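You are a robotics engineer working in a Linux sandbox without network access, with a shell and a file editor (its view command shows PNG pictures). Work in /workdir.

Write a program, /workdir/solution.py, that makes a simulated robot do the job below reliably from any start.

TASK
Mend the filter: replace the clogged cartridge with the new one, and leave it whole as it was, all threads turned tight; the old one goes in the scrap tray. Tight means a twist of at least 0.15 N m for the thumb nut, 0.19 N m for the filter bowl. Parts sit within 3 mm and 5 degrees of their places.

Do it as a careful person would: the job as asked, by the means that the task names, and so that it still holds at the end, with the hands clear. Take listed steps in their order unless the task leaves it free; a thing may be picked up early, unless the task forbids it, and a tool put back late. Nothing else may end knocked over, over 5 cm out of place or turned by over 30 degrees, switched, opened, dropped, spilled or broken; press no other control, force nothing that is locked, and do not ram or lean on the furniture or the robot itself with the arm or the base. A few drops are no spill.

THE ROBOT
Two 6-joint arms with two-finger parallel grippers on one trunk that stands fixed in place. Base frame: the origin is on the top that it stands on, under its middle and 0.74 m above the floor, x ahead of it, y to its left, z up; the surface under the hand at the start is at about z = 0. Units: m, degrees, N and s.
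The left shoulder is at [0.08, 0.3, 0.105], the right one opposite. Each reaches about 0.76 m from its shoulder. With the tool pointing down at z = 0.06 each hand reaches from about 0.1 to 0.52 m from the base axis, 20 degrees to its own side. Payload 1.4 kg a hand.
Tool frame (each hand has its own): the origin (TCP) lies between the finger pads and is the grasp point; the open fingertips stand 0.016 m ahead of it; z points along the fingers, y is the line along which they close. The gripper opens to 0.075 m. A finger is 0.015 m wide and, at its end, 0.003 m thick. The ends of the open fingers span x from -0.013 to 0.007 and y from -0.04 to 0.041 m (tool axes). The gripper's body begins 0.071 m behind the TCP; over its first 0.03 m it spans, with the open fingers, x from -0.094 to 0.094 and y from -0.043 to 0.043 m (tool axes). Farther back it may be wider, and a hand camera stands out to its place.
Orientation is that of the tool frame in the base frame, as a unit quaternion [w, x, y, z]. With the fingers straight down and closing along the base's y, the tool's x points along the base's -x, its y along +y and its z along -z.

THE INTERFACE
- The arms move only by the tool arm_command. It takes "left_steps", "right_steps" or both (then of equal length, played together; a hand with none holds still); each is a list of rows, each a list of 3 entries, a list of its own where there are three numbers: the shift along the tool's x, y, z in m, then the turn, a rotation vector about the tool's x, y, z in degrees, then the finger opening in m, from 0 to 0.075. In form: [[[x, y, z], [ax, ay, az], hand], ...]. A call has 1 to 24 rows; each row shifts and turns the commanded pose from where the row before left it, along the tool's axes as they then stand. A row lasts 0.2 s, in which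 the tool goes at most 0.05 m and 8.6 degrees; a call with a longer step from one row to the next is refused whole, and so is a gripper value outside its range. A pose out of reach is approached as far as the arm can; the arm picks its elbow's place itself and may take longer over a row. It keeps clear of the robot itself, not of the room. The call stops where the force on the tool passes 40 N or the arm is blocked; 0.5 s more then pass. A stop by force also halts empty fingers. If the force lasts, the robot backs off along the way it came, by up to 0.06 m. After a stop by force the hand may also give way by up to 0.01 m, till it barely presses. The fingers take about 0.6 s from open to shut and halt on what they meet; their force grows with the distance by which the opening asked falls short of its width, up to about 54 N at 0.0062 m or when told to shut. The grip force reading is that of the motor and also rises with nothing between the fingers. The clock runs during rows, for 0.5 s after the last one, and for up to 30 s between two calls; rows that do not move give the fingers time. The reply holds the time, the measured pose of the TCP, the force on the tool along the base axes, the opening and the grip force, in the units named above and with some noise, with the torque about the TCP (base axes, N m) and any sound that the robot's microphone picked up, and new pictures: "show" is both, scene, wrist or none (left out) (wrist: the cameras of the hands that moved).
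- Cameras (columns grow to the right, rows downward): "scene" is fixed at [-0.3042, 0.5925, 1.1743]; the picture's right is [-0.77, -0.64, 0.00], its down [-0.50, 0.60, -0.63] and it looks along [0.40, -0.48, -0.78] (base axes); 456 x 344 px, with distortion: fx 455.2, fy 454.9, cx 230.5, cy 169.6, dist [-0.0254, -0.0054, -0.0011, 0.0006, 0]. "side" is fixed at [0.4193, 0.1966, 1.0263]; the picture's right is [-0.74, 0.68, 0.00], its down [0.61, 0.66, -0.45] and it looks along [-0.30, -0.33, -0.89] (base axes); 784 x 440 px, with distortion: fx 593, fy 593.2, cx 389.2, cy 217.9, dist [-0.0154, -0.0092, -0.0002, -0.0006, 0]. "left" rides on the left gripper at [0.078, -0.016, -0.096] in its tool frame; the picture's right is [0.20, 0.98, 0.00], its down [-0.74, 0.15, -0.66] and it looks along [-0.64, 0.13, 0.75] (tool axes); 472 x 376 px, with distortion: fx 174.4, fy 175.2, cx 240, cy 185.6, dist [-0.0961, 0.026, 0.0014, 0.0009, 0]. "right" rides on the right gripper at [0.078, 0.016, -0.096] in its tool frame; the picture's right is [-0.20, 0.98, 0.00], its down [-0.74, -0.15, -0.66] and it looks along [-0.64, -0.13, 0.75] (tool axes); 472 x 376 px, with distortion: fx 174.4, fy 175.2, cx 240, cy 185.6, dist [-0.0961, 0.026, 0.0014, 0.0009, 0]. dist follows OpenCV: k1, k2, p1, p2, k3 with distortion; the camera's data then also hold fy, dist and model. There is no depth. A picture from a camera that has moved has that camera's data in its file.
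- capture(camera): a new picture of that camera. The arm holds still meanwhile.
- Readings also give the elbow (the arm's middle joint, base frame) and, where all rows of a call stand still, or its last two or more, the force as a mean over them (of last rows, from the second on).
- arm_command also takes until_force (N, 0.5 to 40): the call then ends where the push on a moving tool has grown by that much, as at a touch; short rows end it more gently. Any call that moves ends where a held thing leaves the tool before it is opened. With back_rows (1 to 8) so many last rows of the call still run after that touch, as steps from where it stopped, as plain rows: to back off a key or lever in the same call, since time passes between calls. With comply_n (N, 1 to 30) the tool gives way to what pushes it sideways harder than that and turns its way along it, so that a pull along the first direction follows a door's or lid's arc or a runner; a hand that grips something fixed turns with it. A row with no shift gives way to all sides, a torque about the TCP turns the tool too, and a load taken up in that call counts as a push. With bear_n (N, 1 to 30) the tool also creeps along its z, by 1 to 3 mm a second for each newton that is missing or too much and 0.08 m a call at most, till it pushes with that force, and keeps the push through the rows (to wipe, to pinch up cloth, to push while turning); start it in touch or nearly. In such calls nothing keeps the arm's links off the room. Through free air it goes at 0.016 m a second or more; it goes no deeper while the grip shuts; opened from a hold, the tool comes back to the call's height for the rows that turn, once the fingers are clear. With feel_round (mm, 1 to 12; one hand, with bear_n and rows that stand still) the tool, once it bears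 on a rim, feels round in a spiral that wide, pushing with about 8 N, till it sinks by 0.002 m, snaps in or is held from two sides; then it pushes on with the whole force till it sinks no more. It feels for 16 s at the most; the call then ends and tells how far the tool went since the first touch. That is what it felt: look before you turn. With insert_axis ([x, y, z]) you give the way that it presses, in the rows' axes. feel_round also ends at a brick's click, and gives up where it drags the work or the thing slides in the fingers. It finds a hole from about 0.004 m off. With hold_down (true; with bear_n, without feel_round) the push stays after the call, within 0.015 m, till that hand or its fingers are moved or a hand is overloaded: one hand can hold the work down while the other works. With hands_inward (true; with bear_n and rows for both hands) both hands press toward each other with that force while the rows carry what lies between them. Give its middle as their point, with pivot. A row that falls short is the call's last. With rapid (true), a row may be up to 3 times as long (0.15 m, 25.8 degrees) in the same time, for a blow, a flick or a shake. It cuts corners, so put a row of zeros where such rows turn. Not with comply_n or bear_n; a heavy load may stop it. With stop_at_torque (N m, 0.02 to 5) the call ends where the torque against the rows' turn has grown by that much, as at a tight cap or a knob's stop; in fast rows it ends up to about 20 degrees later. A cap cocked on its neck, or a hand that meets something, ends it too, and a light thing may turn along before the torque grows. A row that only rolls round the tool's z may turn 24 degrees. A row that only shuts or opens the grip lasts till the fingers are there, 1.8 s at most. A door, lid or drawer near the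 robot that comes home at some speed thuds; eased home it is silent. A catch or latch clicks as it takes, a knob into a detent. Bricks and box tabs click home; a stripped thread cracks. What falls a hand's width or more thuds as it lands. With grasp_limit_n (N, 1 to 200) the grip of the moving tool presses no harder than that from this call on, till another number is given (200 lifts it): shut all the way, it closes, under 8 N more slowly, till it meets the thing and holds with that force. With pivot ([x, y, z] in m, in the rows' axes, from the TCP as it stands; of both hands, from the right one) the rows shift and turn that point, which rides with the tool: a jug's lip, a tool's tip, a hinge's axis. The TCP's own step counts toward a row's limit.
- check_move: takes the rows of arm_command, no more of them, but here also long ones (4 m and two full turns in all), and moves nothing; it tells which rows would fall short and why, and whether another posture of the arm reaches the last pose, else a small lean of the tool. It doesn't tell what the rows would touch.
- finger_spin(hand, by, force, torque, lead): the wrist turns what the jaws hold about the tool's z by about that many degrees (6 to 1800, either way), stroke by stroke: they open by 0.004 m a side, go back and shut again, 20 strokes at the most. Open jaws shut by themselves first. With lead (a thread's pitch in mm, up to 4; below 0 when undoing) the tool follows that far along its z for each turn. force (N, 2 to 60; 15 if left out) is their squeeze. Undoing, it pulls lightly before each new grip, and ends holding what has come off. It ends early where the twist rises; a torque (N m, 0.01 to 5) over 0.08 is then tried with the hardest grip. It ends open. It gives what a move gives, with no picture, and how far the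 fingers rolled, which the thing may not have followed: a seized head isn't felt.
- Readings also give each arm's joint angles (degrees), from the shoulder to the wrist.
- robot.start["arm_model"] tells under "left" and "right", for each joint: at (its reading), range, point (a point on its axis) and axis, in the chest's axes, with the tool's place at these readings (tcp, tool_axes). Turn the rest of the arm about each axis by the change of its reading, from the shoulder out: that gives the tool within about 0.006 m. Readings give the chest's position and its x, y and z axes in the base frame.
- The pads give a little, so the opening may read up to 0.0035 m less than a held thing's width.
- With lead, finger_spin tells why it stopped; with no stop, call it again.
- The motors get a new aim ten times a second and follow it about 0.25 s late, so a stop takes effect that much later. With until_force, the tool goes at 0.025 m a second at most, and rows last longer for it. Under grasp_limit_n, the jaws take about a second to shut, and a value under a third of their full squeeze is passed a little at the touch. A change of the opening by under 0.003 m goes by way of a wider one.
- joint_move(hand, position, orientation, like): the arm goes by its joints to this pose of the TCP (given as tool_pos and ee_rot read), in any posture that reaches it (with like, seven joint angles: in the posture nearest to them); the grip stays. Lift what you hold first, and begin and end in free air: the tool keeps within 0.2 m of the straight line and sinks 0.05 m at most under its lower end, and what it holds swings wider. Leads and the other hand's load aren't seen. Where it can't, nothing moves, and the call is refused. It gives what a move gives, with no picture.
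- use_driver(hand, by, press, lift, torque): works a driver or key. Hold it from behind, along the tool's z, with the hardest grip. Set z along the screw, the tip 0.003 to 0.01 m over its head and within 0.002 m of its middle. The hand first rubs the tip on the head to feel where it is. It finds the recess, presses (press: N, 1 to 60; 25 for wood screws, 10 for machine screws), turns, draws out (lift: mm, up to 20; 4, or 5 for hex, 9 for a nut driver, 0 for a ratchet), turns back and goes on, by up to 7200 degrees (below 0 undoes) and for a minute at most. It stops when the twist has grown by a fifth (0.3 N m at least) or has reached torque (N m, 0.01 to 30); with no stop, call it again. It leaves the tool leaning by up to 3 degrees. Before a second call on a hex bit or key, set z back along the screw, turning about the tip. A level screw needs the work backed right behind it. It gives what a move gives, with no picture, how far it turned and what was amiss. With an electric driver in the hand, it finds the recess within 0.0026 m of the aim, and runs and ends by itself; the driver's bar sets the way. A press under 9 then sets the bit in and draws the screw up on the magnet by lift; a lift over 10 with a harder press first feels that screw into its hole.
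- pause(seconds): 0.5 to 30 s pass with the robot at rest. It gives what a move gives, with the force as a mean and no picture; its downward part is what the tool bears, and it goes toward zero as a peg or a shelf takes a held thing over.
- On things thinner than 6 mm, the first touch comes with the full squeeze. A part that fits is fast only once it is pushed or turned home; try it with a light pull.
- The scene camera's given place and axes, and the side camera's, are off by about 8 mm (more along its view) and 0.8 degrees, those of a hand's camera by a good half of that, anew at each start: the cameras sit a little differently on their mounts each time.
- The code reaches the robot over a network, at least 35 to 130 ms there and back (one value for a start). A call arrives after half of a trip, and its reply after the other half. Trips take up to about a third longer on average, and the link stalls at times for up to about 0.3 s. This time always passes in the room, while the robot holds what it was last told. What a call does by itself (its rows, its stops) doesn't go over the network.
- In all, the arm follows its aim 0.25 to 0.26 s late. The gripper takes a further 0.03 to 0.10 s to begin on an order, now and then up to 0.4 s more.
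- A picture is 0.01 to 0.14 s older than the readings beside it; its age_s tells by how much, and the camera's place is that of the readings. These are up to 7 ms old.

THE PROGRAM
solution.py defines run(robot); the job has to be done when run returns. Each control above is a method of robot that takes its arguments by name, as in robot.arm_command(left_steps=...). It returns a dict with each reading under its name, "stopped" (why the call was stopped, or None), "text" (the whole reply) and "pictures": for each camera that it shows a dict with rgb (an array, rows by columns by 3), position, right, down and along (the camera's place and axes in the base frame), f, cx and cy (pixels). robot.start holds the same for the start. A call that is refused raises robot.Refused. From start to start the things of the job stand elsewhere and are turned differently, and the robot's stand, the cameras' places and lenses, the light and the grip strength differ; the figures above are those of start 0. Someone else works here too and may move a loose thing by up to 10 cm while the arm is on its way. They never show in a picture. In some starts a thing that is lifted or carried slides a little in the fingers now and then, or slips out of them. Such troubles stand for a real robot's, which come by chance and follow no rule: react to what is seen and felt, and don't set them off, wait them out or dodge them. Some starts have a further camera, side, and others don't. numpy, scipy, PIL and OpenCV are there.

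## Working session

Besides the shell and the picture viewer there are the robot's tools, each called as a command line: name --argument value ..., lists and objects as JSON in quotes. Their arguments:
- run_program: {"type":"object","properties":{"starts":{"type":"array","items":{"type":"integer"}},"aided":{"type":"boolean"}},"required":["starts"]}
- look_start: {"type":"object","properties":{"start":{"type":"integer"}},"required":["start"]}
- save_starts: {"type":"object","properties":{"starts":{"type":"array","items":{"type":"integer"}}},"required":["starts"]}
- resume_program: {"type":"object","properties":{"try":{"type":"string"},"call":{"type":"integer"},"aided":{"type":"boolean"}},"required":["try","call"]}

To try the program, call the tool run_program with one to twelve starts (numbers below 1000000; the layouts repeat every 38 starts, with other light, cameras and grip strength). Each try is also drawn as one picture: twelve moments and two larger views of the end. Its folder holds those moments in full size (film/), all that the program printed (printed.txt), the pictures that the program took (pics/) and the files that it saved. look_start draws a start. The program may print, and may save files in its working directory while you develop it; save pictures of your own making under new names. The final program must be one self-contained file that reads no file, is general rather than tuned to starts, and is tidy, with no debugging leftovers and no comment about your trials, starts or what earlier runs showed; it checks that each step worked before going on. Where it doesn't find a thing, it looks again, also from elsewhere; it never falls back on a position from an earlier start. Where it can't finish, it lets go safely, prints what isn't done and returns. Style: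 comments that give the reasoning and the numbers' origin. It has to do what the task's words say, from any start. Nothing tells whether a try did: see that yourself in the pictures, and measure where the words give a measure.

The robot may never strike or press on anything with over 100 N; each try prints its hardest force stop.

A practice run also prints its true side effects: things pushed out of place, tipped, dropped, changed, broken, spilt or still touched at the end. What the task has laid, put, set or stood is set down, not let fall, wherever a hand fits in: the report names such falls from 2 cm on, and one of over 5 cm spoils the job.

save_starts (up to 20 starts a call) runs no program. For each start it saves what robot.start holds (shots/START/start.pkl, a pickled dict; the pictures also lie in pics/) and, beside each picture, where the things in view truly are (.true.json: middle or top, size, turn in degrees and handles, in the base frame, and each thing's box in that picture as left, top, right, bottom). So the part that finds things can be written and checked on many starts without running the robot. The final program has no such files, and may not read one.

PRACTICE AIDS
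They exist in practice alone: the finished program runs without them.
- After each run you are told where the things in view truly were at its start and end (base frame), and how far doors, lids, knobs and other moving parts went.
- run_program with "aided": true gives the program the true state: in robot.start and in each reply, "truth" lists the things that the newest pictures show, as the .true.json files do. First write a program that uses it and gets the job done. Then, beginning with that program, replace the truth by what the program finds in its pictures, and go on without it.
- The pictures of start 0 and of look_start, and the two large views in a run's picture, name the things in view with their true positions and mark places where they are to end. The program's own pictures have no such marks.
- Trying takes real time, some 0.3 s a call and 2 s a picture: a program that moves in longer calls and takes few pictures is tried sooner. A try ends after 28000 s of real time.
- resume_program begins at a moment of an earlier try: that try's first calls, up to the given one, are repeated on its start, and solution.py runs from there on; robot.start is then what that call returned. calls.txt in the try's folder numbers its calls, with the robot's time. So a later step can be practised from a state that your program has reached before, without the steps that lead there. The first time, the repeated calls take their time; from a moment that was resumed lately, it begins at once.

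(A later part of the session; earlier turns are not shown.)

View /workdir/view/scene_a.png

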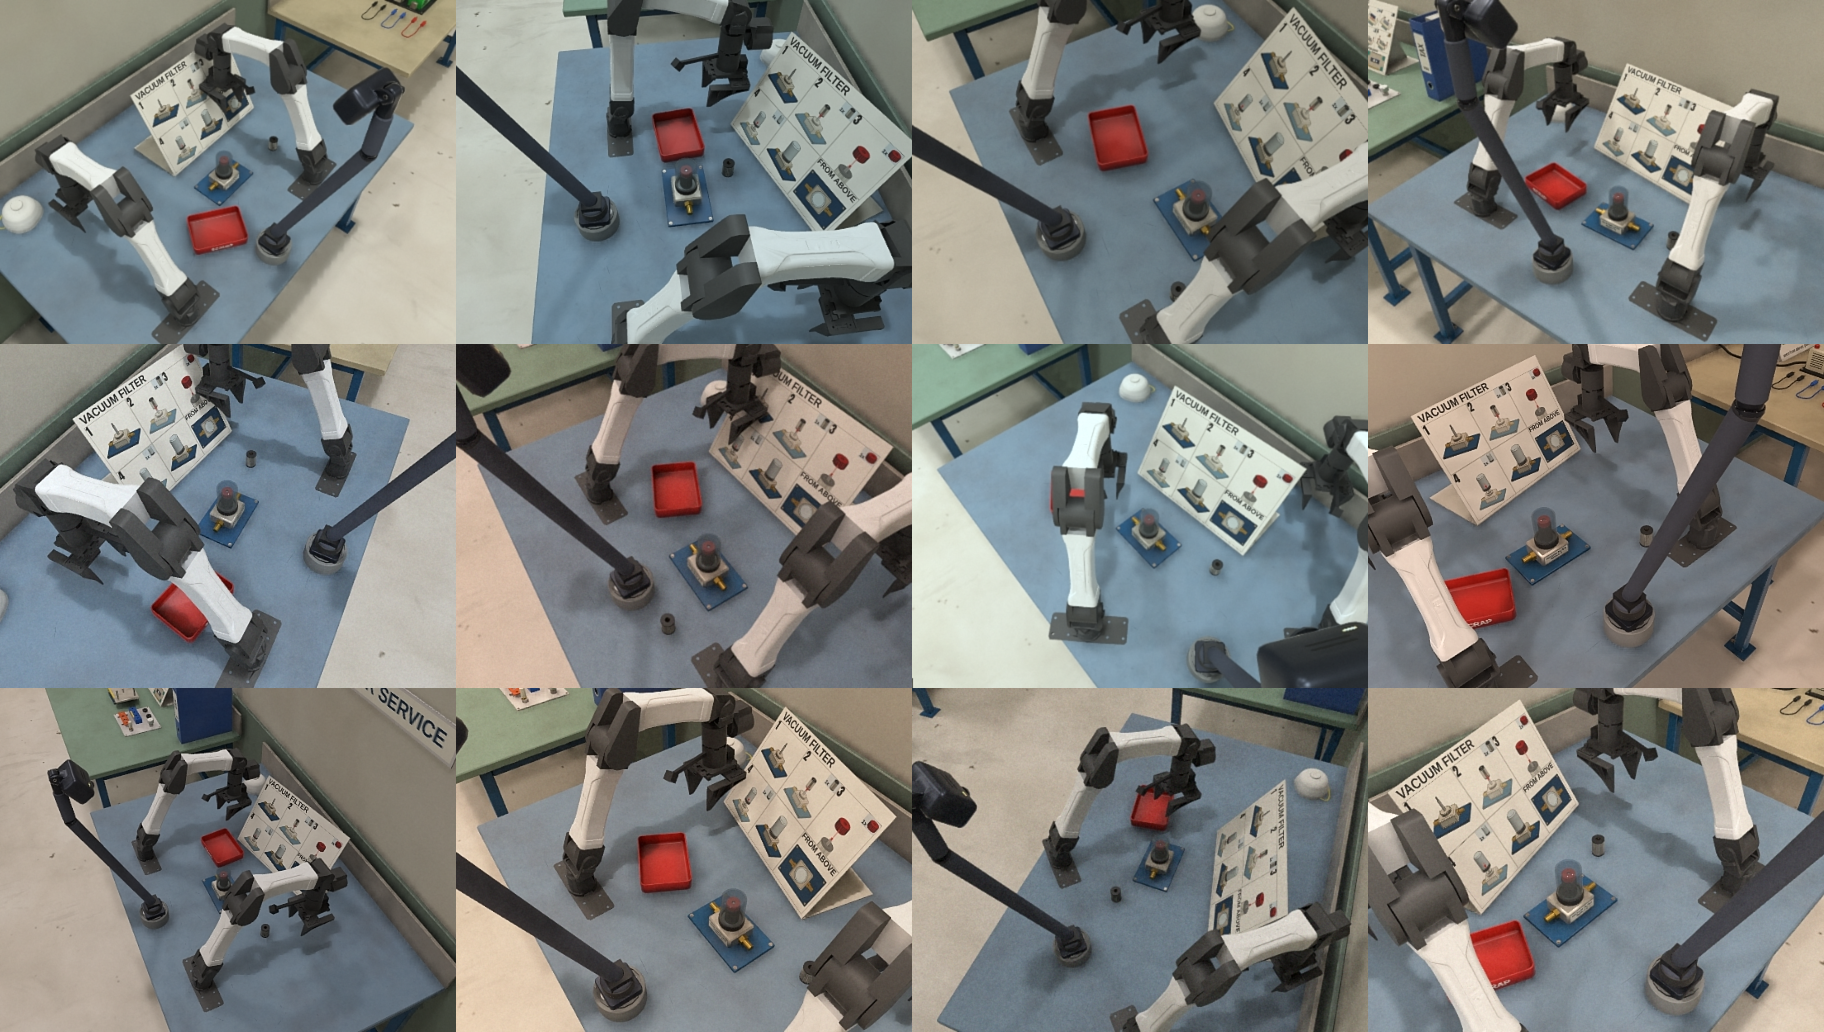

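View /workdir/view/side_a.png

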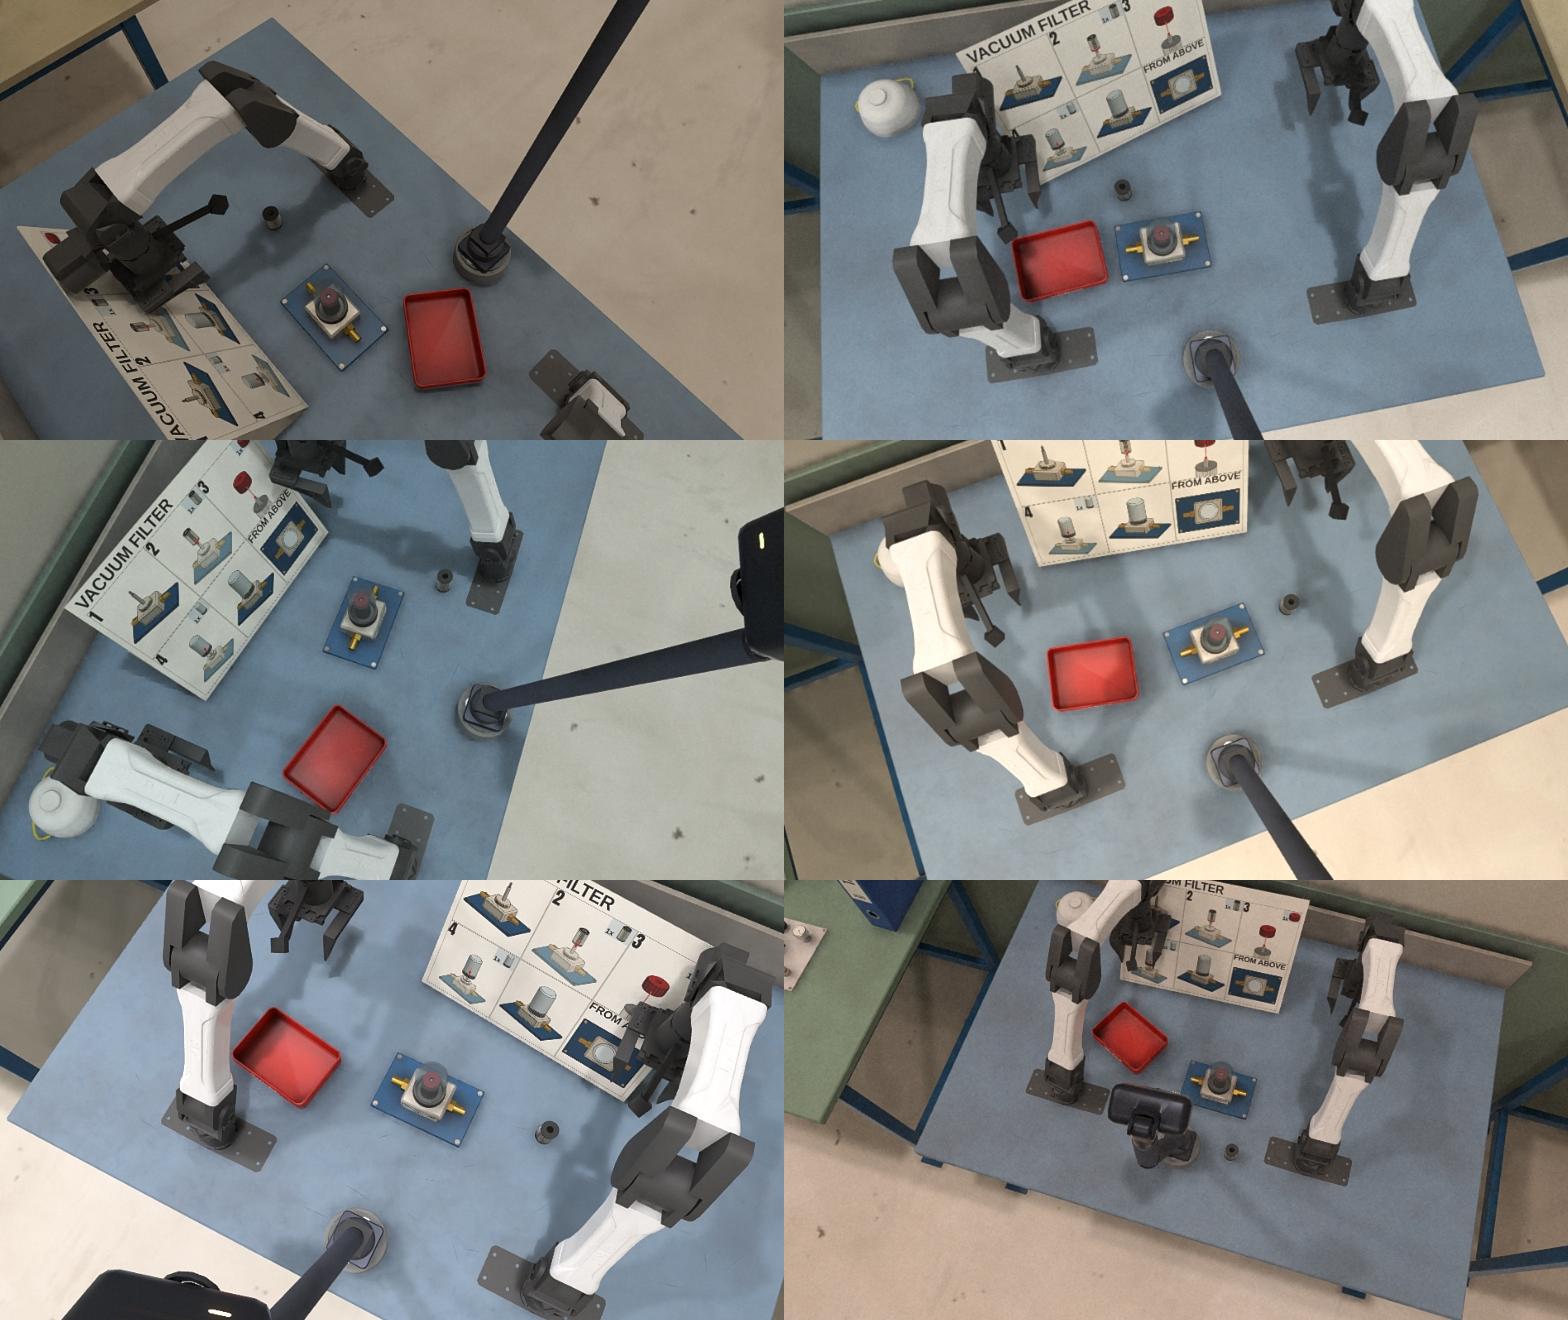

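```bash
cd /workdir; cat > util.py <<'E'
import pickle,json,numpy as np,cv2
from PIL import Image
def sheet(ims,cols):
    h=max(i.shape[0] for i in ims); w=max(i.shape[1] for i in ims)
    rows=(len(ims)+cols-1)//cols
    S=np.zeros((rows*h,cols*w,3),np.uint8)
    for k,i in enumerate(ims): S[k//cols*h:k//cols*h+i.shape[0],k%cols*w:k%cols*w+i.shape[1]]=i
    return S
def load(s): return pickle.load(open(f'/workdir/shots/{s}/start.pkl','rb'))
def truth(s,c=None):
    T={}
    for cc in ([c] if c else ['left','right','scene','side']):
        try:
            for t in json.load(open(f'/workdir/shots/{s}/pics/000_{cc}.true.json'))['things']: T[t['name']]=t
        except FileNotFoundError: pass
    return T
def save(a,n): Image.fromarray(a).save(f'/workdir/view/{n}.png')
def crop(im,cx,cy,r,z):
    p=cv2.copyMakeBorder(im,r,r,r,r,cv2.BORDER_CONSTANT)
    cx=int(np.clip(cx,0,im.shape[1]-1));cy=int(np.clip(cy,0,im.shape[0]-1))
    return cv2.resize(p[cy:cy+2*r,cx:cx+2*r],None,fx=z,fy=z,interpolation=cv2.INTER_CUBIC)
E
python3 - <<'E'
from util import *
ims=[]
for s in [3,9,11,15,22,28,29,35]:
    d=load(s); b=truth(s,'scene')['filter bowl']['box']
    ims.append(crop(d['pictures']['scene']['rgb'],(b[0]+b[2])/2,(b[1]+b[3])/2,45,5))
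save(sheet(ims,4),'filt')
ims=[]
for s in [9,11,29,28]:
    d=load(s); b=truth(s,'scene')['leaflet']['box']
    ims.append(crop(d['pictures']['scene']['rgb'],(b[0]+b[2])/2,(b[1]+b[3])/2,110,4))
save(sheet(ims,2),'leaf')
E
```

```text
(no output)
```

View /workdir/view/filt.png

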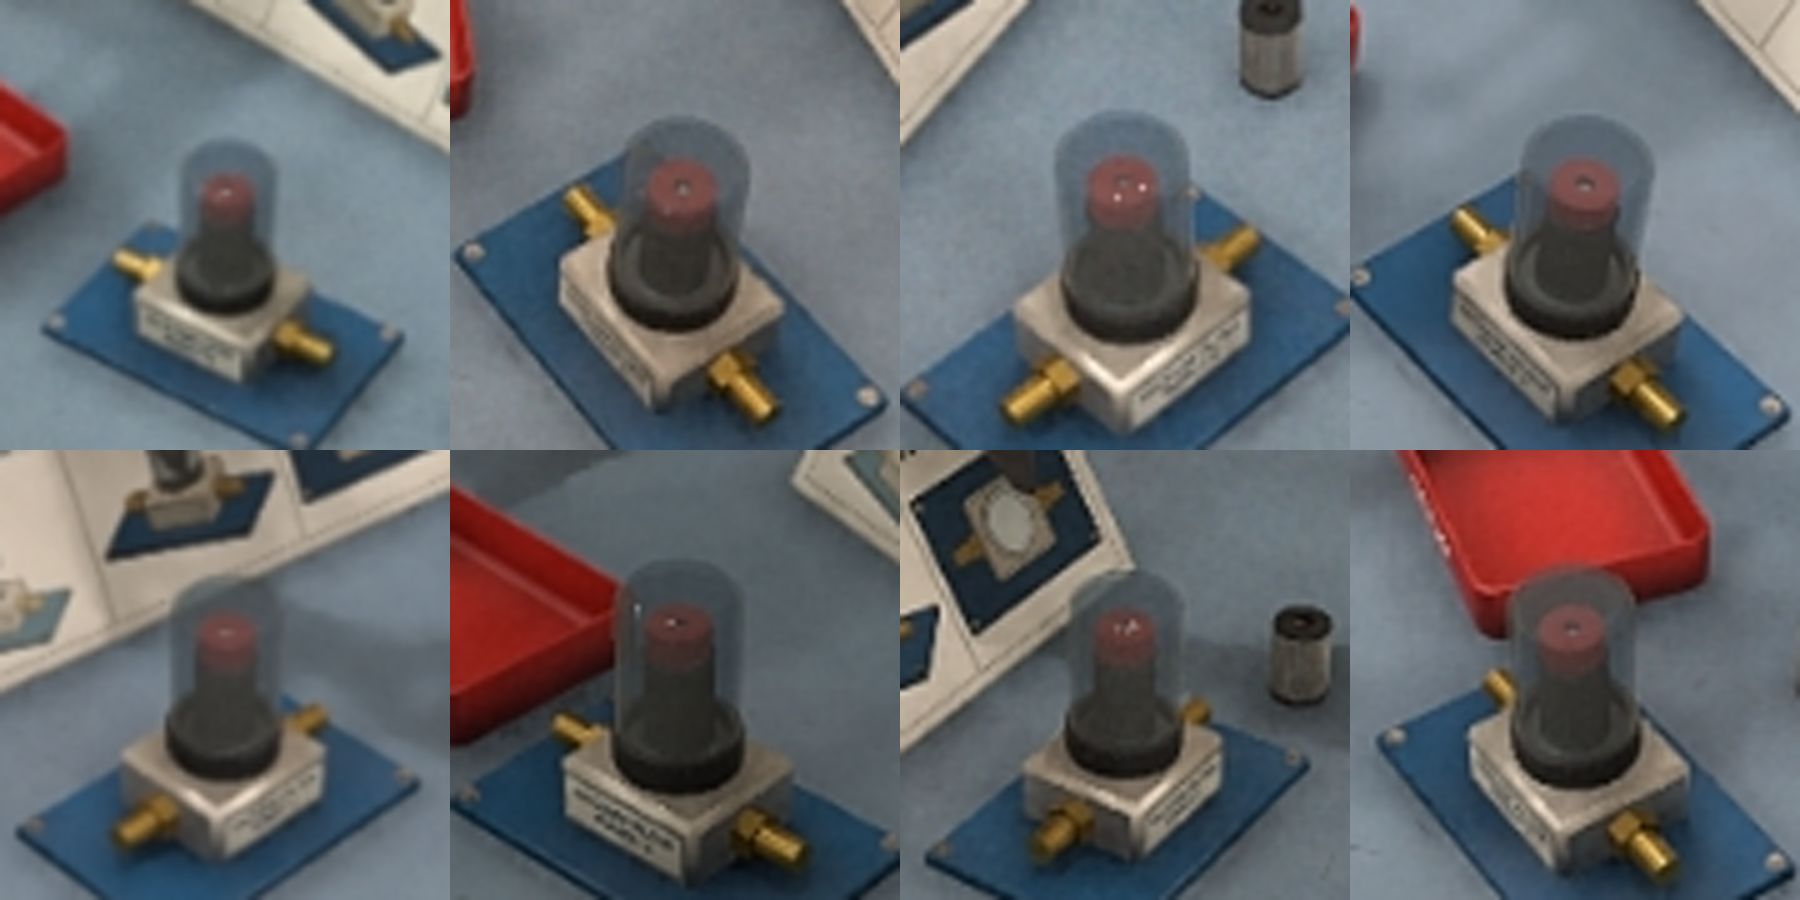

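View /workdir/view/leaf.png

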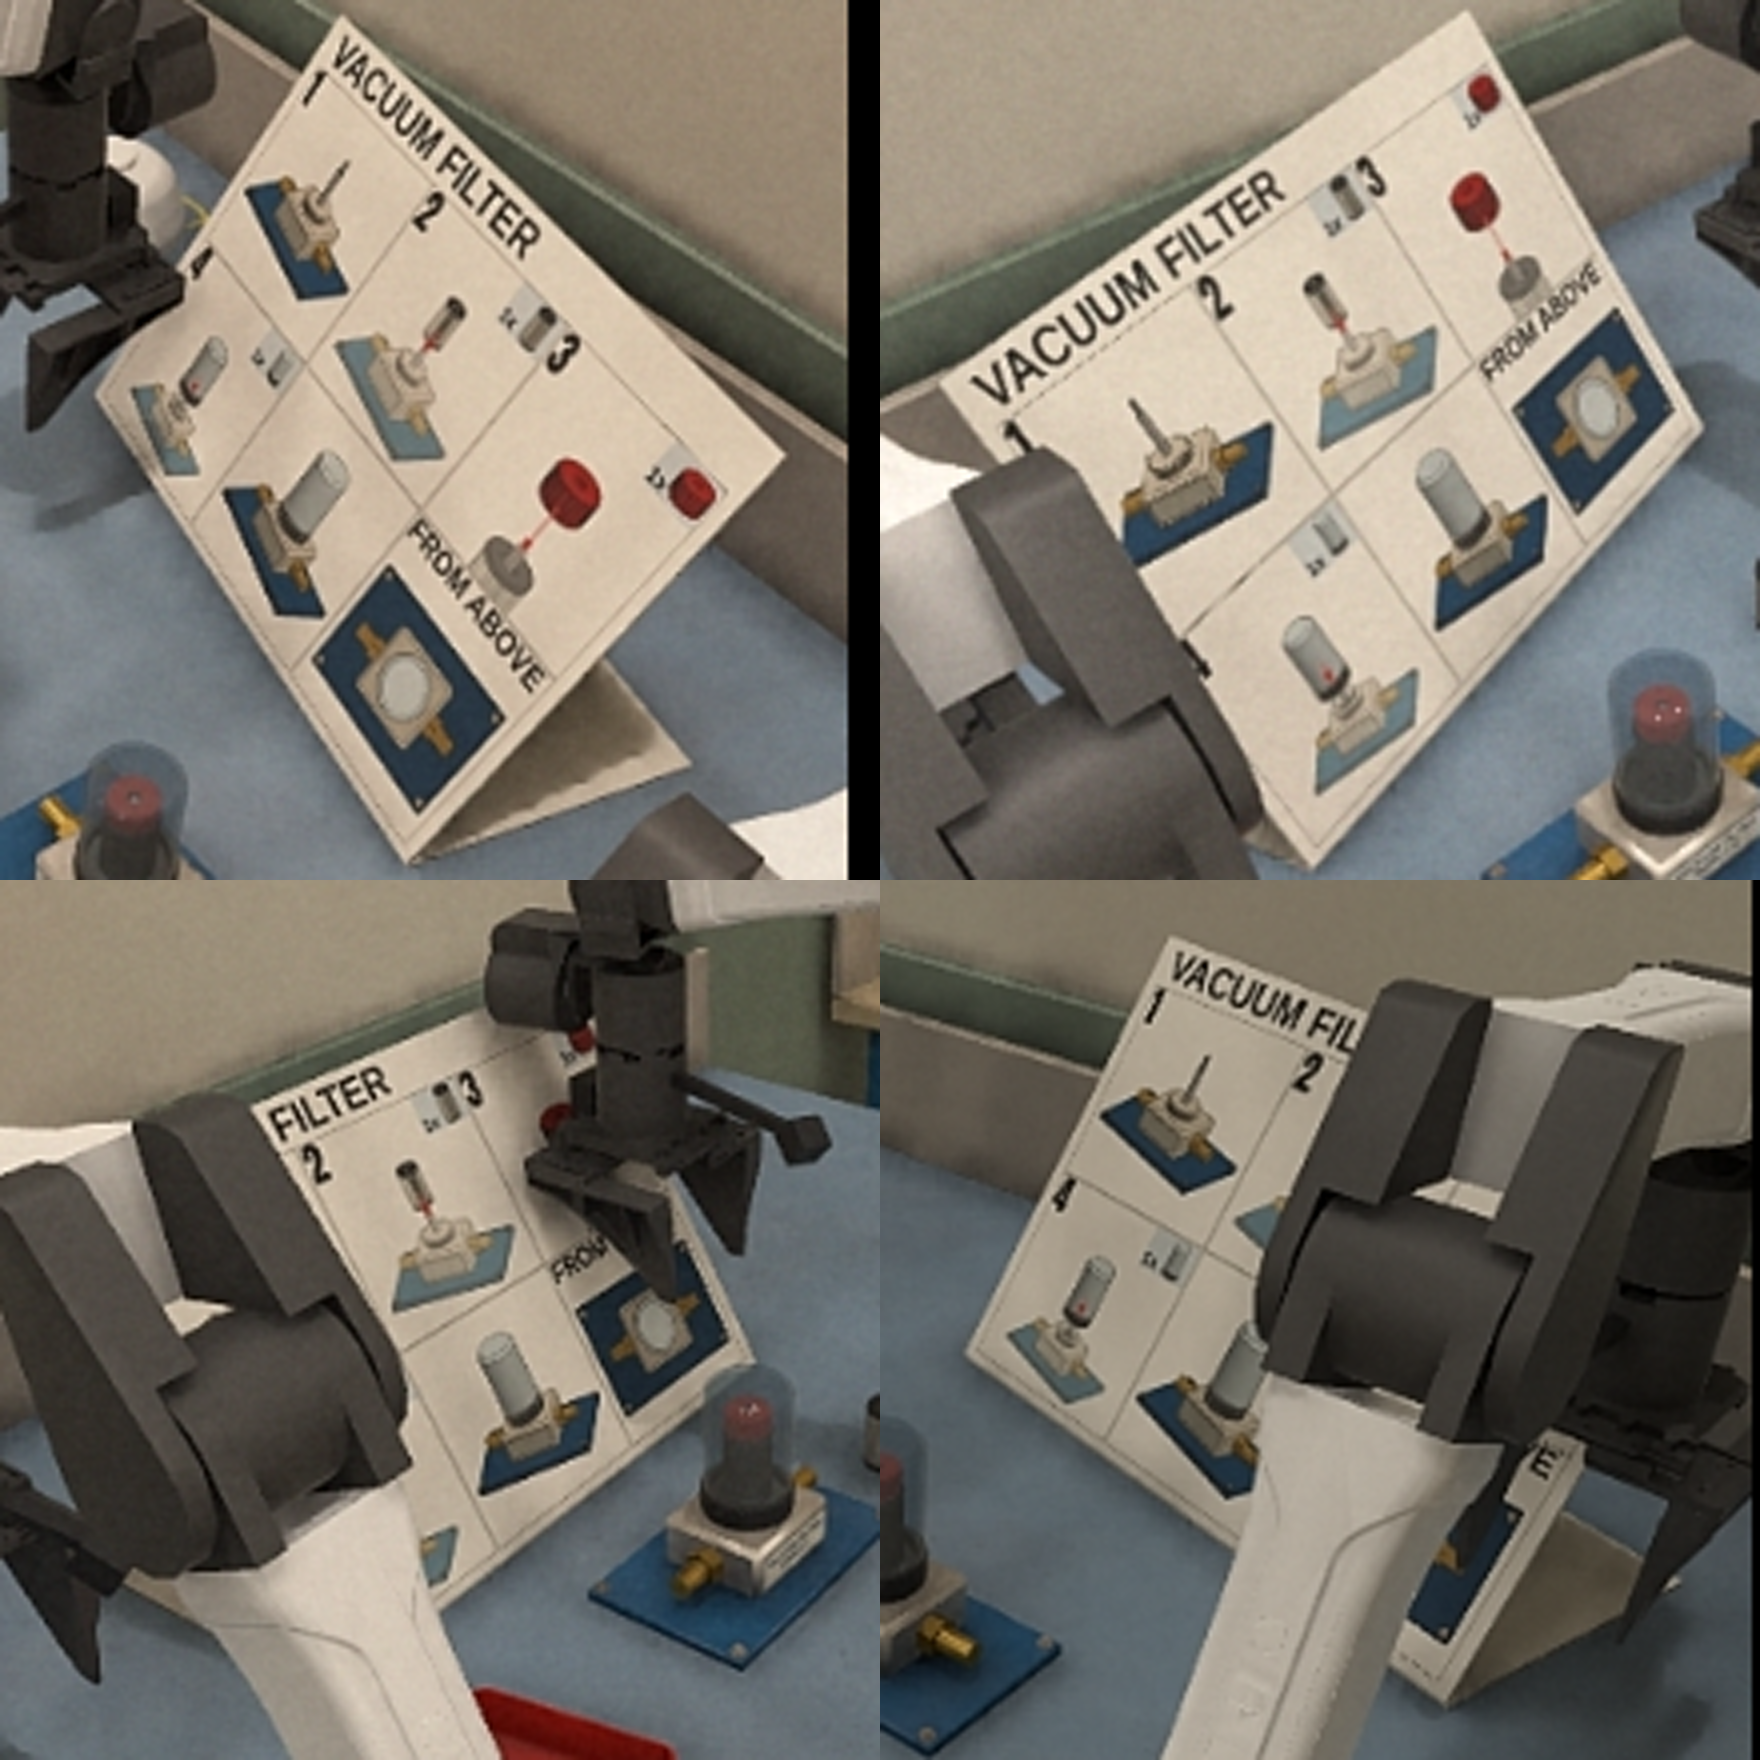

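```bash
cd /workdir; cat > kin.py <<'E'
import numpy as np
from scipy.spatial.transform import Rotation as Rot
class Kin:
    def __init__(s,m,chest):
        s.at=np.array(m['at']); s.rng=np.array(m['range']); s.pt=np.array(m['point'])+chest; s.ax=np.array(m['axis'])
        s.tcp=np.array(m['tcp'])+chest; s.R=np.array(m['tool_axes']).T
        s.J=[0,1,3,4,5,6]
    def fk(s,q,jac=False):
        R=np.eye(3);t=np.zeros(3);A=[];P=[]
        for j in s.J:
            a=s.ax[j]/np.linalg.norm(s.ax[j]); A.append(R@a);P.append(R@s.pt[j]+t)
            r=Rot.from_rotvec(a*np.radians(q[j]-s.at[j])).as_matrix()
            t=t+R@(s.pt[j]-r@s.pt[j]); R=R@r
        p=R@s.tcp+t
        if jac: return p,R@s.R,np.array([np.r_[np.cross(a,p-c),a] for a,c in zip(A,P)]).T,P
        return p,R@s.R
    def ik(s,p,R,q0=None):
        q=np.array(s.at if q0 is None else q0,float)
        for i in range(60):
            pp,RR,J,_=s.fk(q,True)
            e=np.r_[p-pp,Rot.from_matrix(R@RR.T).as_rotvec()*.2]; J[3:]*=.2
            if np.linalg.norm(e)<1e-5:break
            d=np.degrees(J.T@np.linalg.solve(J@J.T+1e-5*np.eye(6),e)); d*=min(1,20/abs(d).max())
            q[s.J]+=d; q=np.clip(q,s.rng[:,0],s.rng[:,1])
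        return q,np.linalg.norm(e)
def down(yaw):
    return Rot.from_euler('z',yaw,degrees=True).as_matrix()@np.diag([-1.,1,-1])
E
python3 - <<'E'
from util import *; from kin import *
d=load(0); k=Kin(d['arm_model']['right'],np.array(d['chest position']))
rs=np.arange(0.06,0.62,0.03)
print('   ',' '.join('%5.2f'%r for r in rs))
for z in np.arange(0.0,0.3,0.02):
    o=[]
    for r in rs:
        q,e=k.ik(np.array([0.06+r,-0.3,z]),down(0))
        o.append('%5.0f'%q[4] if e<1e-3 else '    -')
    print('%.2f'%z,' '.join(o))
for r in (0.1,0.15,0.3,0.5):
    print(k.ik(np.array([0.06+r,-0.3,0.03]),down(0)))
E
```

```text
     0.06  0.09  0.12  0.15  0.18  0.21  0.24  0.27  0.30  0.33  0.36  0.39  0.42  0.45  0.48  0.51  0.54  0.57  0.60
0.00    58    53    49    47    46    46    47    48    50    53    57    61    67    74     -     -     -     -     -
0.02    64    59    55    52    51    51    51    53    55    57    61    65    71    79     -     -     -     -     -
0.04    70    64    60    58    56    56    56    57    59    61    65    69    75    85     -     -     -     -     -
0.06    74    69    65    63    61    61    61    62    63    66    69    73    80     -     -     -     -     -     -
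0.08    79    74    70    68    66    65    65    66    68    70    73    78    85     -     -     -     -     -     -
0.10    83    79    75    72    71    70    70    71    72    74    78    83     -     -     -     -     -     -     -
0.12    87    83    80    77    75    74    74    75    77    79    83    88     -     -     -     -     -     -     -
0.14     -    87    84    81    80    79    79    80    81    84    88     -     -     -     -     -     -     -     -
0.16     -     -     -    86    84    84    83    84    86     -     -     -     -     -     -     -     -     -     -
0.18     -     -     -     -     -    88    88     -     -     -     -     -     -     -     -     -     -     -     -
0.20     -     -     -     -     -     -     -     -     -     -     -     -     -     -     -     -     -     -     -
0.22     -     -     -     -     -     -     -     -     -     -     -     -     -     -     -     -     -     -     -
0.24     -     -     -     -     -     -     -     -     -     -     -     -     -     -     -     -     -     -     -
0.26     -     -     -     -     -     -     -     -     -     -     -     -     -     -     -     -     -     -     -
0.28     -     -     -     -     -     -     -     -     -     -     -     -     -     -     -     -     -     -     -
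(array([-1.49475394e-03, -2.65782878e+01,  0.00000000e+00,  1.46589443e+02,
        5.99779454e+01,  8.99992229e+01,  2.27841602e-03]), np.float64(1.1825684320517671e-07))
(array([-2.45900892e-03, -1.33808198e+01,  0.00000000e+00,  1.38369368e+02,
        5.50005542e+01,  8.99992291e+01,  1.31601708e-03]), np.float64(2.2776972143015557e-06))
(array([-3.72752528e-03,  1.90471639e+01,  0.00000000e+00,  1.04174771e+02,
        5.67671815e+01,  8.99992222e+01,  4.55119243e-05]), np.float64(1.857373396916224e-08))
(array([-4.32210305e-03,  7.77294684e+01,  0.00000000e+00,  2.00000000e+00,
        8.80000000e+01,  8.99992108e+01, -5.80755530e-04]), np.float64(0.03394367383611868))
```

```bash
cd /workdir; cat > solution.py <<'E'
import numpy as np, pickle, os, sys
from scipy.spatial.transform import Rotation as Rot
LOG=[]
def quat(q): return Rot.from_quat([q[1],q[2],q[3],q[0]]).as_matrix()
def down(yaw,lean=0):
    return Rot.from_euler('z',yaw,degrees=True).as_matrix()@Rot.from_euler('y',-lean,degrees=True).as_matrix()@np.diag([-1.,1,-1])
def run(robot):
    print(os.getcwd(), os.listdir('.'), os.path.exists('/workdir/util.py'), [a for a in dir(robot) if a[0]!='_'])
    h='right'
    st=robot.start
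    S={'p':np.array(st[h+'_tool_pos']),'R':quat(st[h+'_ee_rot']),'r':st}
    def go(p,R,op=0.075,show='wrist',tag=''):
        p=np.array(p,float)
        rv=Rot.from_matrix(S['R'].T@R).as_rotvec()
        n=int(max(1,np.ceil(np.linalg.norm(p-S['p'])/0.025),np.ceil(np.degrees(np.linalg.norm(rv))/7)))
        rows=[];Rc=S['R']
        for i in range(n):
            rows.append([list(Rc.T@(p-S['p'])/n),list(np.degrees(rv/n)),op]); Rc=Rc@Rot.from_rotvec(rv/n).as_matrix()
        r=robot.arm_command(**{h+'_steps':rows+[[[0,0,0],[0,0,0],op]]*1},show=show)
        S['p'],S['R'],S['r']=p,R,r
        print(tag,'cmd',p,'err',np.round((np.array(r[h+'_tool_pos'])-p)*1000,1),np.round(np.degrees(Rot.from_matrix(quat(r[h+'_ee_rot'])@R.T).as_rotvec()),1),r['stopped'],r[h+'_joint angles'],r[h+'_contact_force'],r['clock'])
        LOG.append((tag,p,R,r))
        return r
    go(S['p'],S['R'],show='none')
    go(S['p'],S['R'],show='none')
    r=go([0.34,-0.28,0.16],down(5,10))
    print(r['text']); print(r.keys())
    go([0.27,-0.1,0.17],down(44,8))
    go([0.27,-0.1,0.15],down(44,0))
    go([0.27,-0.1,0.15],down(0,0))
    go([0.27,-0.1,0.15],down(-40,0))
    go([0.27,-0.1,0.15],down(44,0))
    go([0.27,-0.1,0.15],down(90,0))
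    go([0.27,-0.1,0.15],down(130,0))
    go([0.27,-0.1,0.15],down(44,0))
    go([0.22,-0.15,0.16],down(44,0))
    go([0.22,-0.15,0.16],down(44,0),op=0.03)
    go([0.22,-0.15,0.16],down(44,0),op=0.0)
    go([0.22,-0.15,0.07],down(44,0),op=0.075)
    go([0.22,-0.15,0.12],down(44,20),op=0.075)
    go([0.27,-0.1,0.2],down(44,20),op=0.075)
    go([0.235,-0.317,0.1],down(0,0),op=0.075)
    go([0.235,-0.317,0.06],down(0,0),op=0.075)
    pickle.dump(LOG,open('log.pkl','wb'))
E
```

```text
(no output)
```

run_program --starts '[0]' --aided true

```text
start 0: the program ran to its end; ended at 36 s after 19 calls; force stops 0; side effects: none; picture: runs/003_start0/film.png
truly, at the start (base frame, m): cartridge middle [0.235, -0.317, 0.022], turned 94.0 degrees; thumb nut middle [0.27, -0.1, 0.103], turned -90.0 degrees; filter bowl middle [0.27, -0.1, 0.084], turned -90.0 degrees; clogged cartridge middle [0.27, -0.1, 0.074], turned -90.0 degrees; scrap top [0.159, 0.061, 0.004], turned -125.0 degrees; leaflet middle [0.499, -0.218, 0.133], turned -90.0 degrees; dust mask middle [0.65, 0.4, 0.032], turned -70.0 degrees; scrap tray middle [0.159, 0.061, 0.018], turned -125.0 degrees
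truly, at the end (base frame, m): cartridge middle [0.235, -0.317, 0.022], turned 94.0 degrees; thumb nut middle [0.27, -0.1, 0.103], turned -90.0 degrees; filter bowl middle [0.27, -0.1, 0.084], turned -90.0 degrees; clogged cartridge middle [0.27, -0.1, 0.074], turned -90.0 degrees; scrap top [0.159, 0.061, 0.004], turned -125.0 degrees; leaflet middle [0.499, -0.218, 0.133], turned -90.0 degrees; dust mask middle [0.65, 0.4, 0.032], turned -70.0 degrees; scrap tray middle [0.159, 0.061, 0.018], turned -125.0 degrees
s', 'left_ee_rot', 'left_contact_force', 'left_ft_torque', 'left_opening', 'left_grip_force', 'left_joint angles', 'left_elbow', 'right_tool_pos', 'right_ee_rot', 'right_contact_force', 'right_ft_torque', 'right_opening', 'right_grip_force', 'right_joint angles', 'right_elbow', "right joints allow a turn about the tool's z of", 'chest position', 'chest axes', 'truth', 'pictures'])
 cmd [ 0.27 -0.1   0.17] err [ 0.3  0.2 -0.1] [ 0.2 -0.1 -0.3] None [43.6, 6.9, 0.0, 86.1, 78.8, 90.0, -0.1] [-2.7, -3.7, -3.6] 5.9
 cmd [ 0.27 -0.1   0.15] err [ 0.4  0.6 -1.3] [ 0.2 -0.3 -0.1] None [43.7, 13.7, 0.0, 83.8, 82.2, 90.0, -0.3] [-4.6, -5.4, -4.1] 7.2
 cmd [ 0.27 -0.1   0.15] err [ 0.  1. -1.] [-0.1  0.2  0.2] None [38.4, 11.8, 0.0, 86.0, 82.4, 90.0, 38.2] [0.0, 0.0, -0.4] 9.4
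 cmd [ 0.27 -0.1   0.15] err [-1.1  0.5 -1.5] [-0.   0.3  0.4] None [35.3, 5.9, 0.0, 93.0, 81.3, 89.9, 74.9] [-3.8, -0.1, -2.4] 11.5
 cmd [ 0.27 -0.1   0.15] err [ 0.3 -1.3 -0.2] [ 0.3 -0.1 -0.4] None [43.4, 13.5, 0.0, 83.7, 82.5, 89.9, -0.3] [-1.2, -2.0, 0.0] 14.7
 cmd [ 0.27 -0.1   0.15] err [ 0.2 -0.6 -0.9] [-0.2  0.2 -0.4] None [49.1, 11.3, 0.0, 86.7, 82.3, 89.9, -40.5] [-1.4, -2.6, -1.9] 17.0
 cmd [ 0.27 -0.1   0.15] err [ 0.6  0.1 -1.8] [-0.3  0.2 -0.4] None [52.0, 5.9, 0.0, 93.2, 81.3, 89.9, -77.5] [-0.4, 0.2, -0.2] 19.1
 cmd [ 0.27 -0.1   0.15] err [ 0.1  1.6 -0.3] [ 0.3 -0.1  0.7] None [43.9, 13.9, 0.0, 83.3, 82.5, 89.9, -0.7] [3.9, 3.6, 2.7] 22.5
 cmd [ 0.22 -0.15  0.16] err [ 1.8  2.3 -0.6] [ 0.3 -0.   0. ] None [43.4, -1.0, 0.0, 97.8, 83.1, 89.9, -0.6] [1.3, 2.1, 0.9] 23.9
 cmd [ 0.22 -0.15  0.16] err [ 1.6  2.4 -0.5] [ 0.1 -0.1 -0.1] None [43.4, -1.1, 0.0, 97.8, 83.1, 89.9, -0.5] [-0.1, 0.4, 0.1] 25.4
 cmd [ 0.22 -0.15  0.16] err [ 1.6  2.2 -0.1] [ 0.3 -0.1 -0.1] None [43.4, -1.2, 0.0, 97.8, 83.1, 89.9, -0.6] [0.1, 1.0, -0.2] 26.6
 cmd [ 0.22 -0.15  0.07] err [1.7 1.3 0.8] [ 0.3 -0.  -0.1] None [43.2, -0.2, 0.0, 117.2, 62.8, 89.9, -0.7] [-0.3, 0.8, 0.7] 28.2
 cmd [ 0.22 -0.15  0.12] err [0.2 0.5 0.3] [-0.2 -0.1 -0.3] None [43.4, -20.6, 0.0, 122.3, 58.4, 90.1, -0.4] [2.1, 1.3, 1.9] 29.6
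 cmd [ 0.27 -0.1   0.2 ] err [-0.9 -0.4 -1.3] [ 0.2 -0.2 -0.1] None [43.6, -3.3, 0.0, 90.8, 72.2, 89.9, -0.2] [-0.8, -1.2, -1.7] 31.5
 cmd [ 0.235 -0.317  0.1  ] err [ 0.4  1.9 -0.2] [ 0.1 -0.2 -0.2] None [-4.1, -11.4, 0.0, 120.5, 70.7, 89.9, -3.9] [0.4, 1.2, 0.3] 34.3
 cmd [ 0.235 -0.317  0.06 ] err [0.3 1.5 1.3] [ 0.  -0.3 -0.2] None [-4.0, -9.9, 0.0, 128.2, 61.4, 90.0, -3.9] [-0.6, 0.2, 0.7] 35.5
```

```bash
cd /workdir; ls runs/003_start0 runs/003_start0/*/; head -40 runs/003_start0/printed.txt | cut -c1-600; head -5 runs/003_start0/calls.txt | cut -c1-300
```

```text
runs/003_start0:
calls.txt
film
film.png
log.pkl
pics
printed.txt
solution.py

runs/003_start0/film/:
00_0s.png
01_6s.png
02_6s.png
03_11s.png
04_17s.png
05_17s.png
06_22s.png
07_22s.png
08_28s.png
09_34s.png
10_34s.png
11_36s.png

runs/003_start0/pics/:
000_left.json
000_left.png
000_right.json
000_right.png
000_scene.json
000_scene.png
000_side.json
000_side.png
003_right.json
003_right.png
004_right.json
004_right.png
006_right.json
006_right.png
007_right.json
007_right.png
008_right.json
008_right.png
010_right.json
010_right.png
011_right.json
011_right.png
013_right.json
013_right.png
014_right.json
014_right.png
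016_right.json
016_right.png
017_right.json
017_right.png
018_right.json
018_right.png
019_right.json
019_right.png
021_right.json
021_right.png
022_right.json
022_right.png
023_right.json
023_right.png
025_right.json
025_right.png
/workdir/runs/003_start0 ['.link', 'solution.py', 'printed.txt', 'pics'] True ['Refused', 'start']
 cmd [ 0.3984 -0.2965  0.1198] err [0.  0.2 0. ] [0. 0. 0.] None [0.4, 26.4, 0.0, 73.4, 81.7, 89.6, 0.3] [0.0, 0.1, -1.3] 1.0
 cmd [ 0.3984 -0.2965  0.1198] err [0.  0.2 0. ] [0. 0. 0.] None [0.4, 26.4, 0.0, 73.4, 81.7, 89.6, 0.3] [0.2, 1.0, -0.2] 2.0
 cmd [ 0.34 -0.28  0.16] err [ 0.7 -0.5 -2.4] [ 0.   0.5 -0.3] None [4.0, 3.3, 0.0, 92.9, 74.3, 89.8, -0.7] [-0.7, -0.5, -1.3] 3.4
clock: 3.4
left_tool_pos: [0.399, 0.2958, 0.1126]
left_ee_rot: [-0.007, 0.0, 1.0, -0.003]
left_contact_force: [-1.7, 0.1, -0.3]
left_ft_torque: [-0.01, 0.01, 0.0]
left_opening: 0.0749
left_grip_force: 0.2
left_joint angles: [0.4, 25.7, 0.0, 76.0, 79.1, 89.7, 0.4]
left_elbow: [0.1941, 0.2991, 0.343]
right_tool_pos: [0.3407, -0.2805, 0.1576]
right_ee_rot: [0.083, -0.041, 0.996, 0.004]
right_contact_force: [-0.7, -0.5, -1.3]
right_ft_torque: [0.02, -0.01, -0.01]
right_opening: 0.0749
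right_grip_force: 0.1
right_joint angles: [4.0, 3.3, 0.0, 92.9, 74.3, 89.8, -0.7]
right_elbow: [0.095, -0.2981, 0.3689]
right joints allow a turn about the tool's z of: [120.0, -120.0]
chest position: [0.0, 0.0, 0.1048]
chest axes: [[1.0, 0.0, 0.0], [0.0, 1.0, 0.0], [0.0, 0.0, 1.0]]
dict_keys(['stopped', 'text', 'clock', 'left_tool_pos', 'left_ee_rot', 'left_contact_force', 'left_ft_torque', 'left_opening', 'left_grip_force', 'left_joint angles', 'left_elbow', 'right_tool_pos', 'right_ee_rot', 'right_contact_force', 'right_ft_torque', 'right_opening', 'right_grip_force', 'right_joint angles', 'right_elbow', "right joints allow a turn about the tool's z of", 'chest position', 'chest axes', 'truth', 'pictures'])
 cmd [ 0.27 -0.1   0.17] err [ 0.3  0.2 -0.1] [ 0.2 -0.1 -0.3] None [43.6, 6.9, 0.0, 86.1, 78.8, 90.0, -0.1] [-2.7, -3.7, -3.6] 5.9
 cmd [ 0.27 -0.1   0.15] err [ 0.4  0.6 -1.3] [ 0.2 -0.3 -0.1] None [43.7, 13.7, 0.0, 83.8, 82.2, 90.0, -0.3] [-4.6, -5.4, -4.1] 7.2
 cmd [ 0.27 -0.1   0.15] err [ 0.  1. -1.] [-0.1  0.2  0.2] None [38.4, 11.8, 0.0, 86.0, 82.4, 90.0, 38.2] [0.0, 0.0, -0.4] 9.4
 cmd [ 0.27 -0.1   0.15] err [-1.1  0.5 -1.5] [-0.   0.3  0.4] None [35.3, 5.9, 0.0, 93.0, 81.3, 89.9, 74.9] [-3.8, -0.1, -2.4] 11.5
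 cmd [ 0.27 -0.1   0.15] err [ 0.3 -1.3 -0.2] [ 0.3 -0.1 -0.4] None [43.4, 13.5, 0.0, 83.7, 82.5, 89.9, -0.3] [-1.2, -2.0, 0.0] 14.7
 cmd [ 0.27 -0.1   0.15] err [ 0.2 -0.6 -0.9] [-0.2  0.2 -0.4] None [49.1, 11.3, 0.0, 86.7, 82.3, 89.9, -40.5] [-1.4, -2.6, -1.9] 17.0
 cmd [ 0.27 -0.1   0.15] err [ 0.6  0.1 -1.8] [-0.3  0.2 -0.4] None [52.0, 5.9, 0.0, 93.2, 81.3, 89.9, -77.5] [-0.4, 0.2, -0.2] 19.1
 cmd [ 0.27 -0.1   0.15] err [ 0.1  1.6 -0.3] [ 0.3 -0.1  0.7] None [43.9, 13.9, 0.0, 83.3, 82.5, 89.9, -0.7] [3.9, 3.6, 2.7] 22.5
 cmd [ 0.22 -0.15  0.16] err [ 1.8  2.3 -0.6] [ 0.3 -0.   0. ] None [43.4, -1.0, 0.0, 97.8, 83.1, 89.9, -0.6] [1.3, 2.1, 0.9] 23.9
 cmd [ 0.22 -0.15  0.16] err [ 1.6  2.4 -0.5] [ 0.1 -0.1 -0.1] None [43.4, -1.1, 0.0, 97.8, 83.1, 89.9, -0.5] [-0.1, 0.4, 0.1] 25.4
 cmd [ 0.22 -0.15  0.16] err [ 1.6  2.2 -0.1] [ 0.3 -0.1 -0.1] None [43.4, -1.2, 0.0, 97.8, 83.1, 89.9, -0.6] [0.1, 1.0, -0.2] 26.6
 cmd [ 0.22 -0.15  0.07] err [1.7 1.3 0.8] [ 0.3 -0.  -0.1] None [43.2, -0.2, 0.0, 117.2, 62.8, 89.9, -0.7] [-0.3, 0.8, 0.7] 28.2
 cmd [ 0.22 -0.15  0.12] err [0.2 0.5 0.3] [-0.2 -0.1 -0.3] None [43.4, -20.6, 0.0, 122.3, 58.4, 90.1, -0.4] [2.1, 1.3, 1.9] 29.6
 cmd [ 0.27 -0.1   0.2 ] err [-0.9 -0.4 -1.3] [ 0.2 -0.2 -0.1] None [43.6, -3.3, 0.0, 90.8, 72.2, 89.9, -0.2] [-0.8, -1.2, -1.7] 31.5
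 cmd [ 0.235 -0.317  0.1  ] err [ 0.4  1.9 -0.2] [ 0.1 -0.2 -0.2] None [-4.1, -11.4, 0.0, 120.5, 70.7, 89.9, -3.9] [0.4, 1.2, 0.3] 34.3
1 1.0 s arm_command
2 2.0 s arm_command
3 3.4 s arm_command
4 5.9 s arm_command
5 7.2 s arm_command
```

View /workdir/runs/003_start0/film.png

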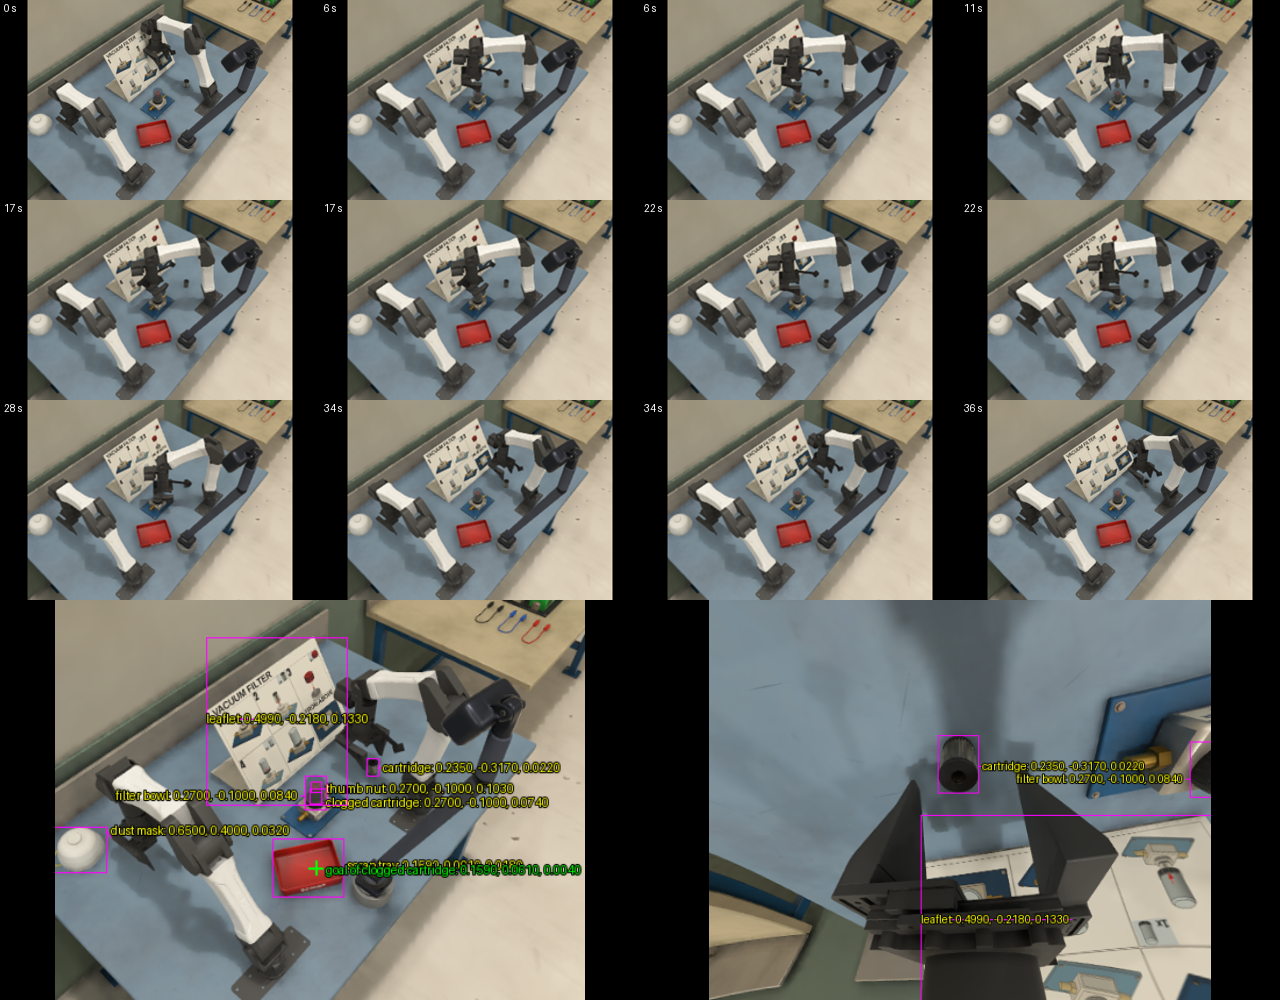

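```bash
cd /workdir; python3 - <<'E'
from util import *
L=pickle.load(open('runs/003_start0/log.pkl','rb'))
ims=[l[3]['pictures']['right']['rgb'] for l in L[3:15]]
save(sheet(ims,4),'w')
save(sheet([cv2.resize(L[i][3]['pictures']['right']['rgb'],None,fx=2,fy=2,interpolation=cv2.INTER_CUBIC) for i in (4,13,12,17)],2),'w2')
E
```

```text
(no output)
```

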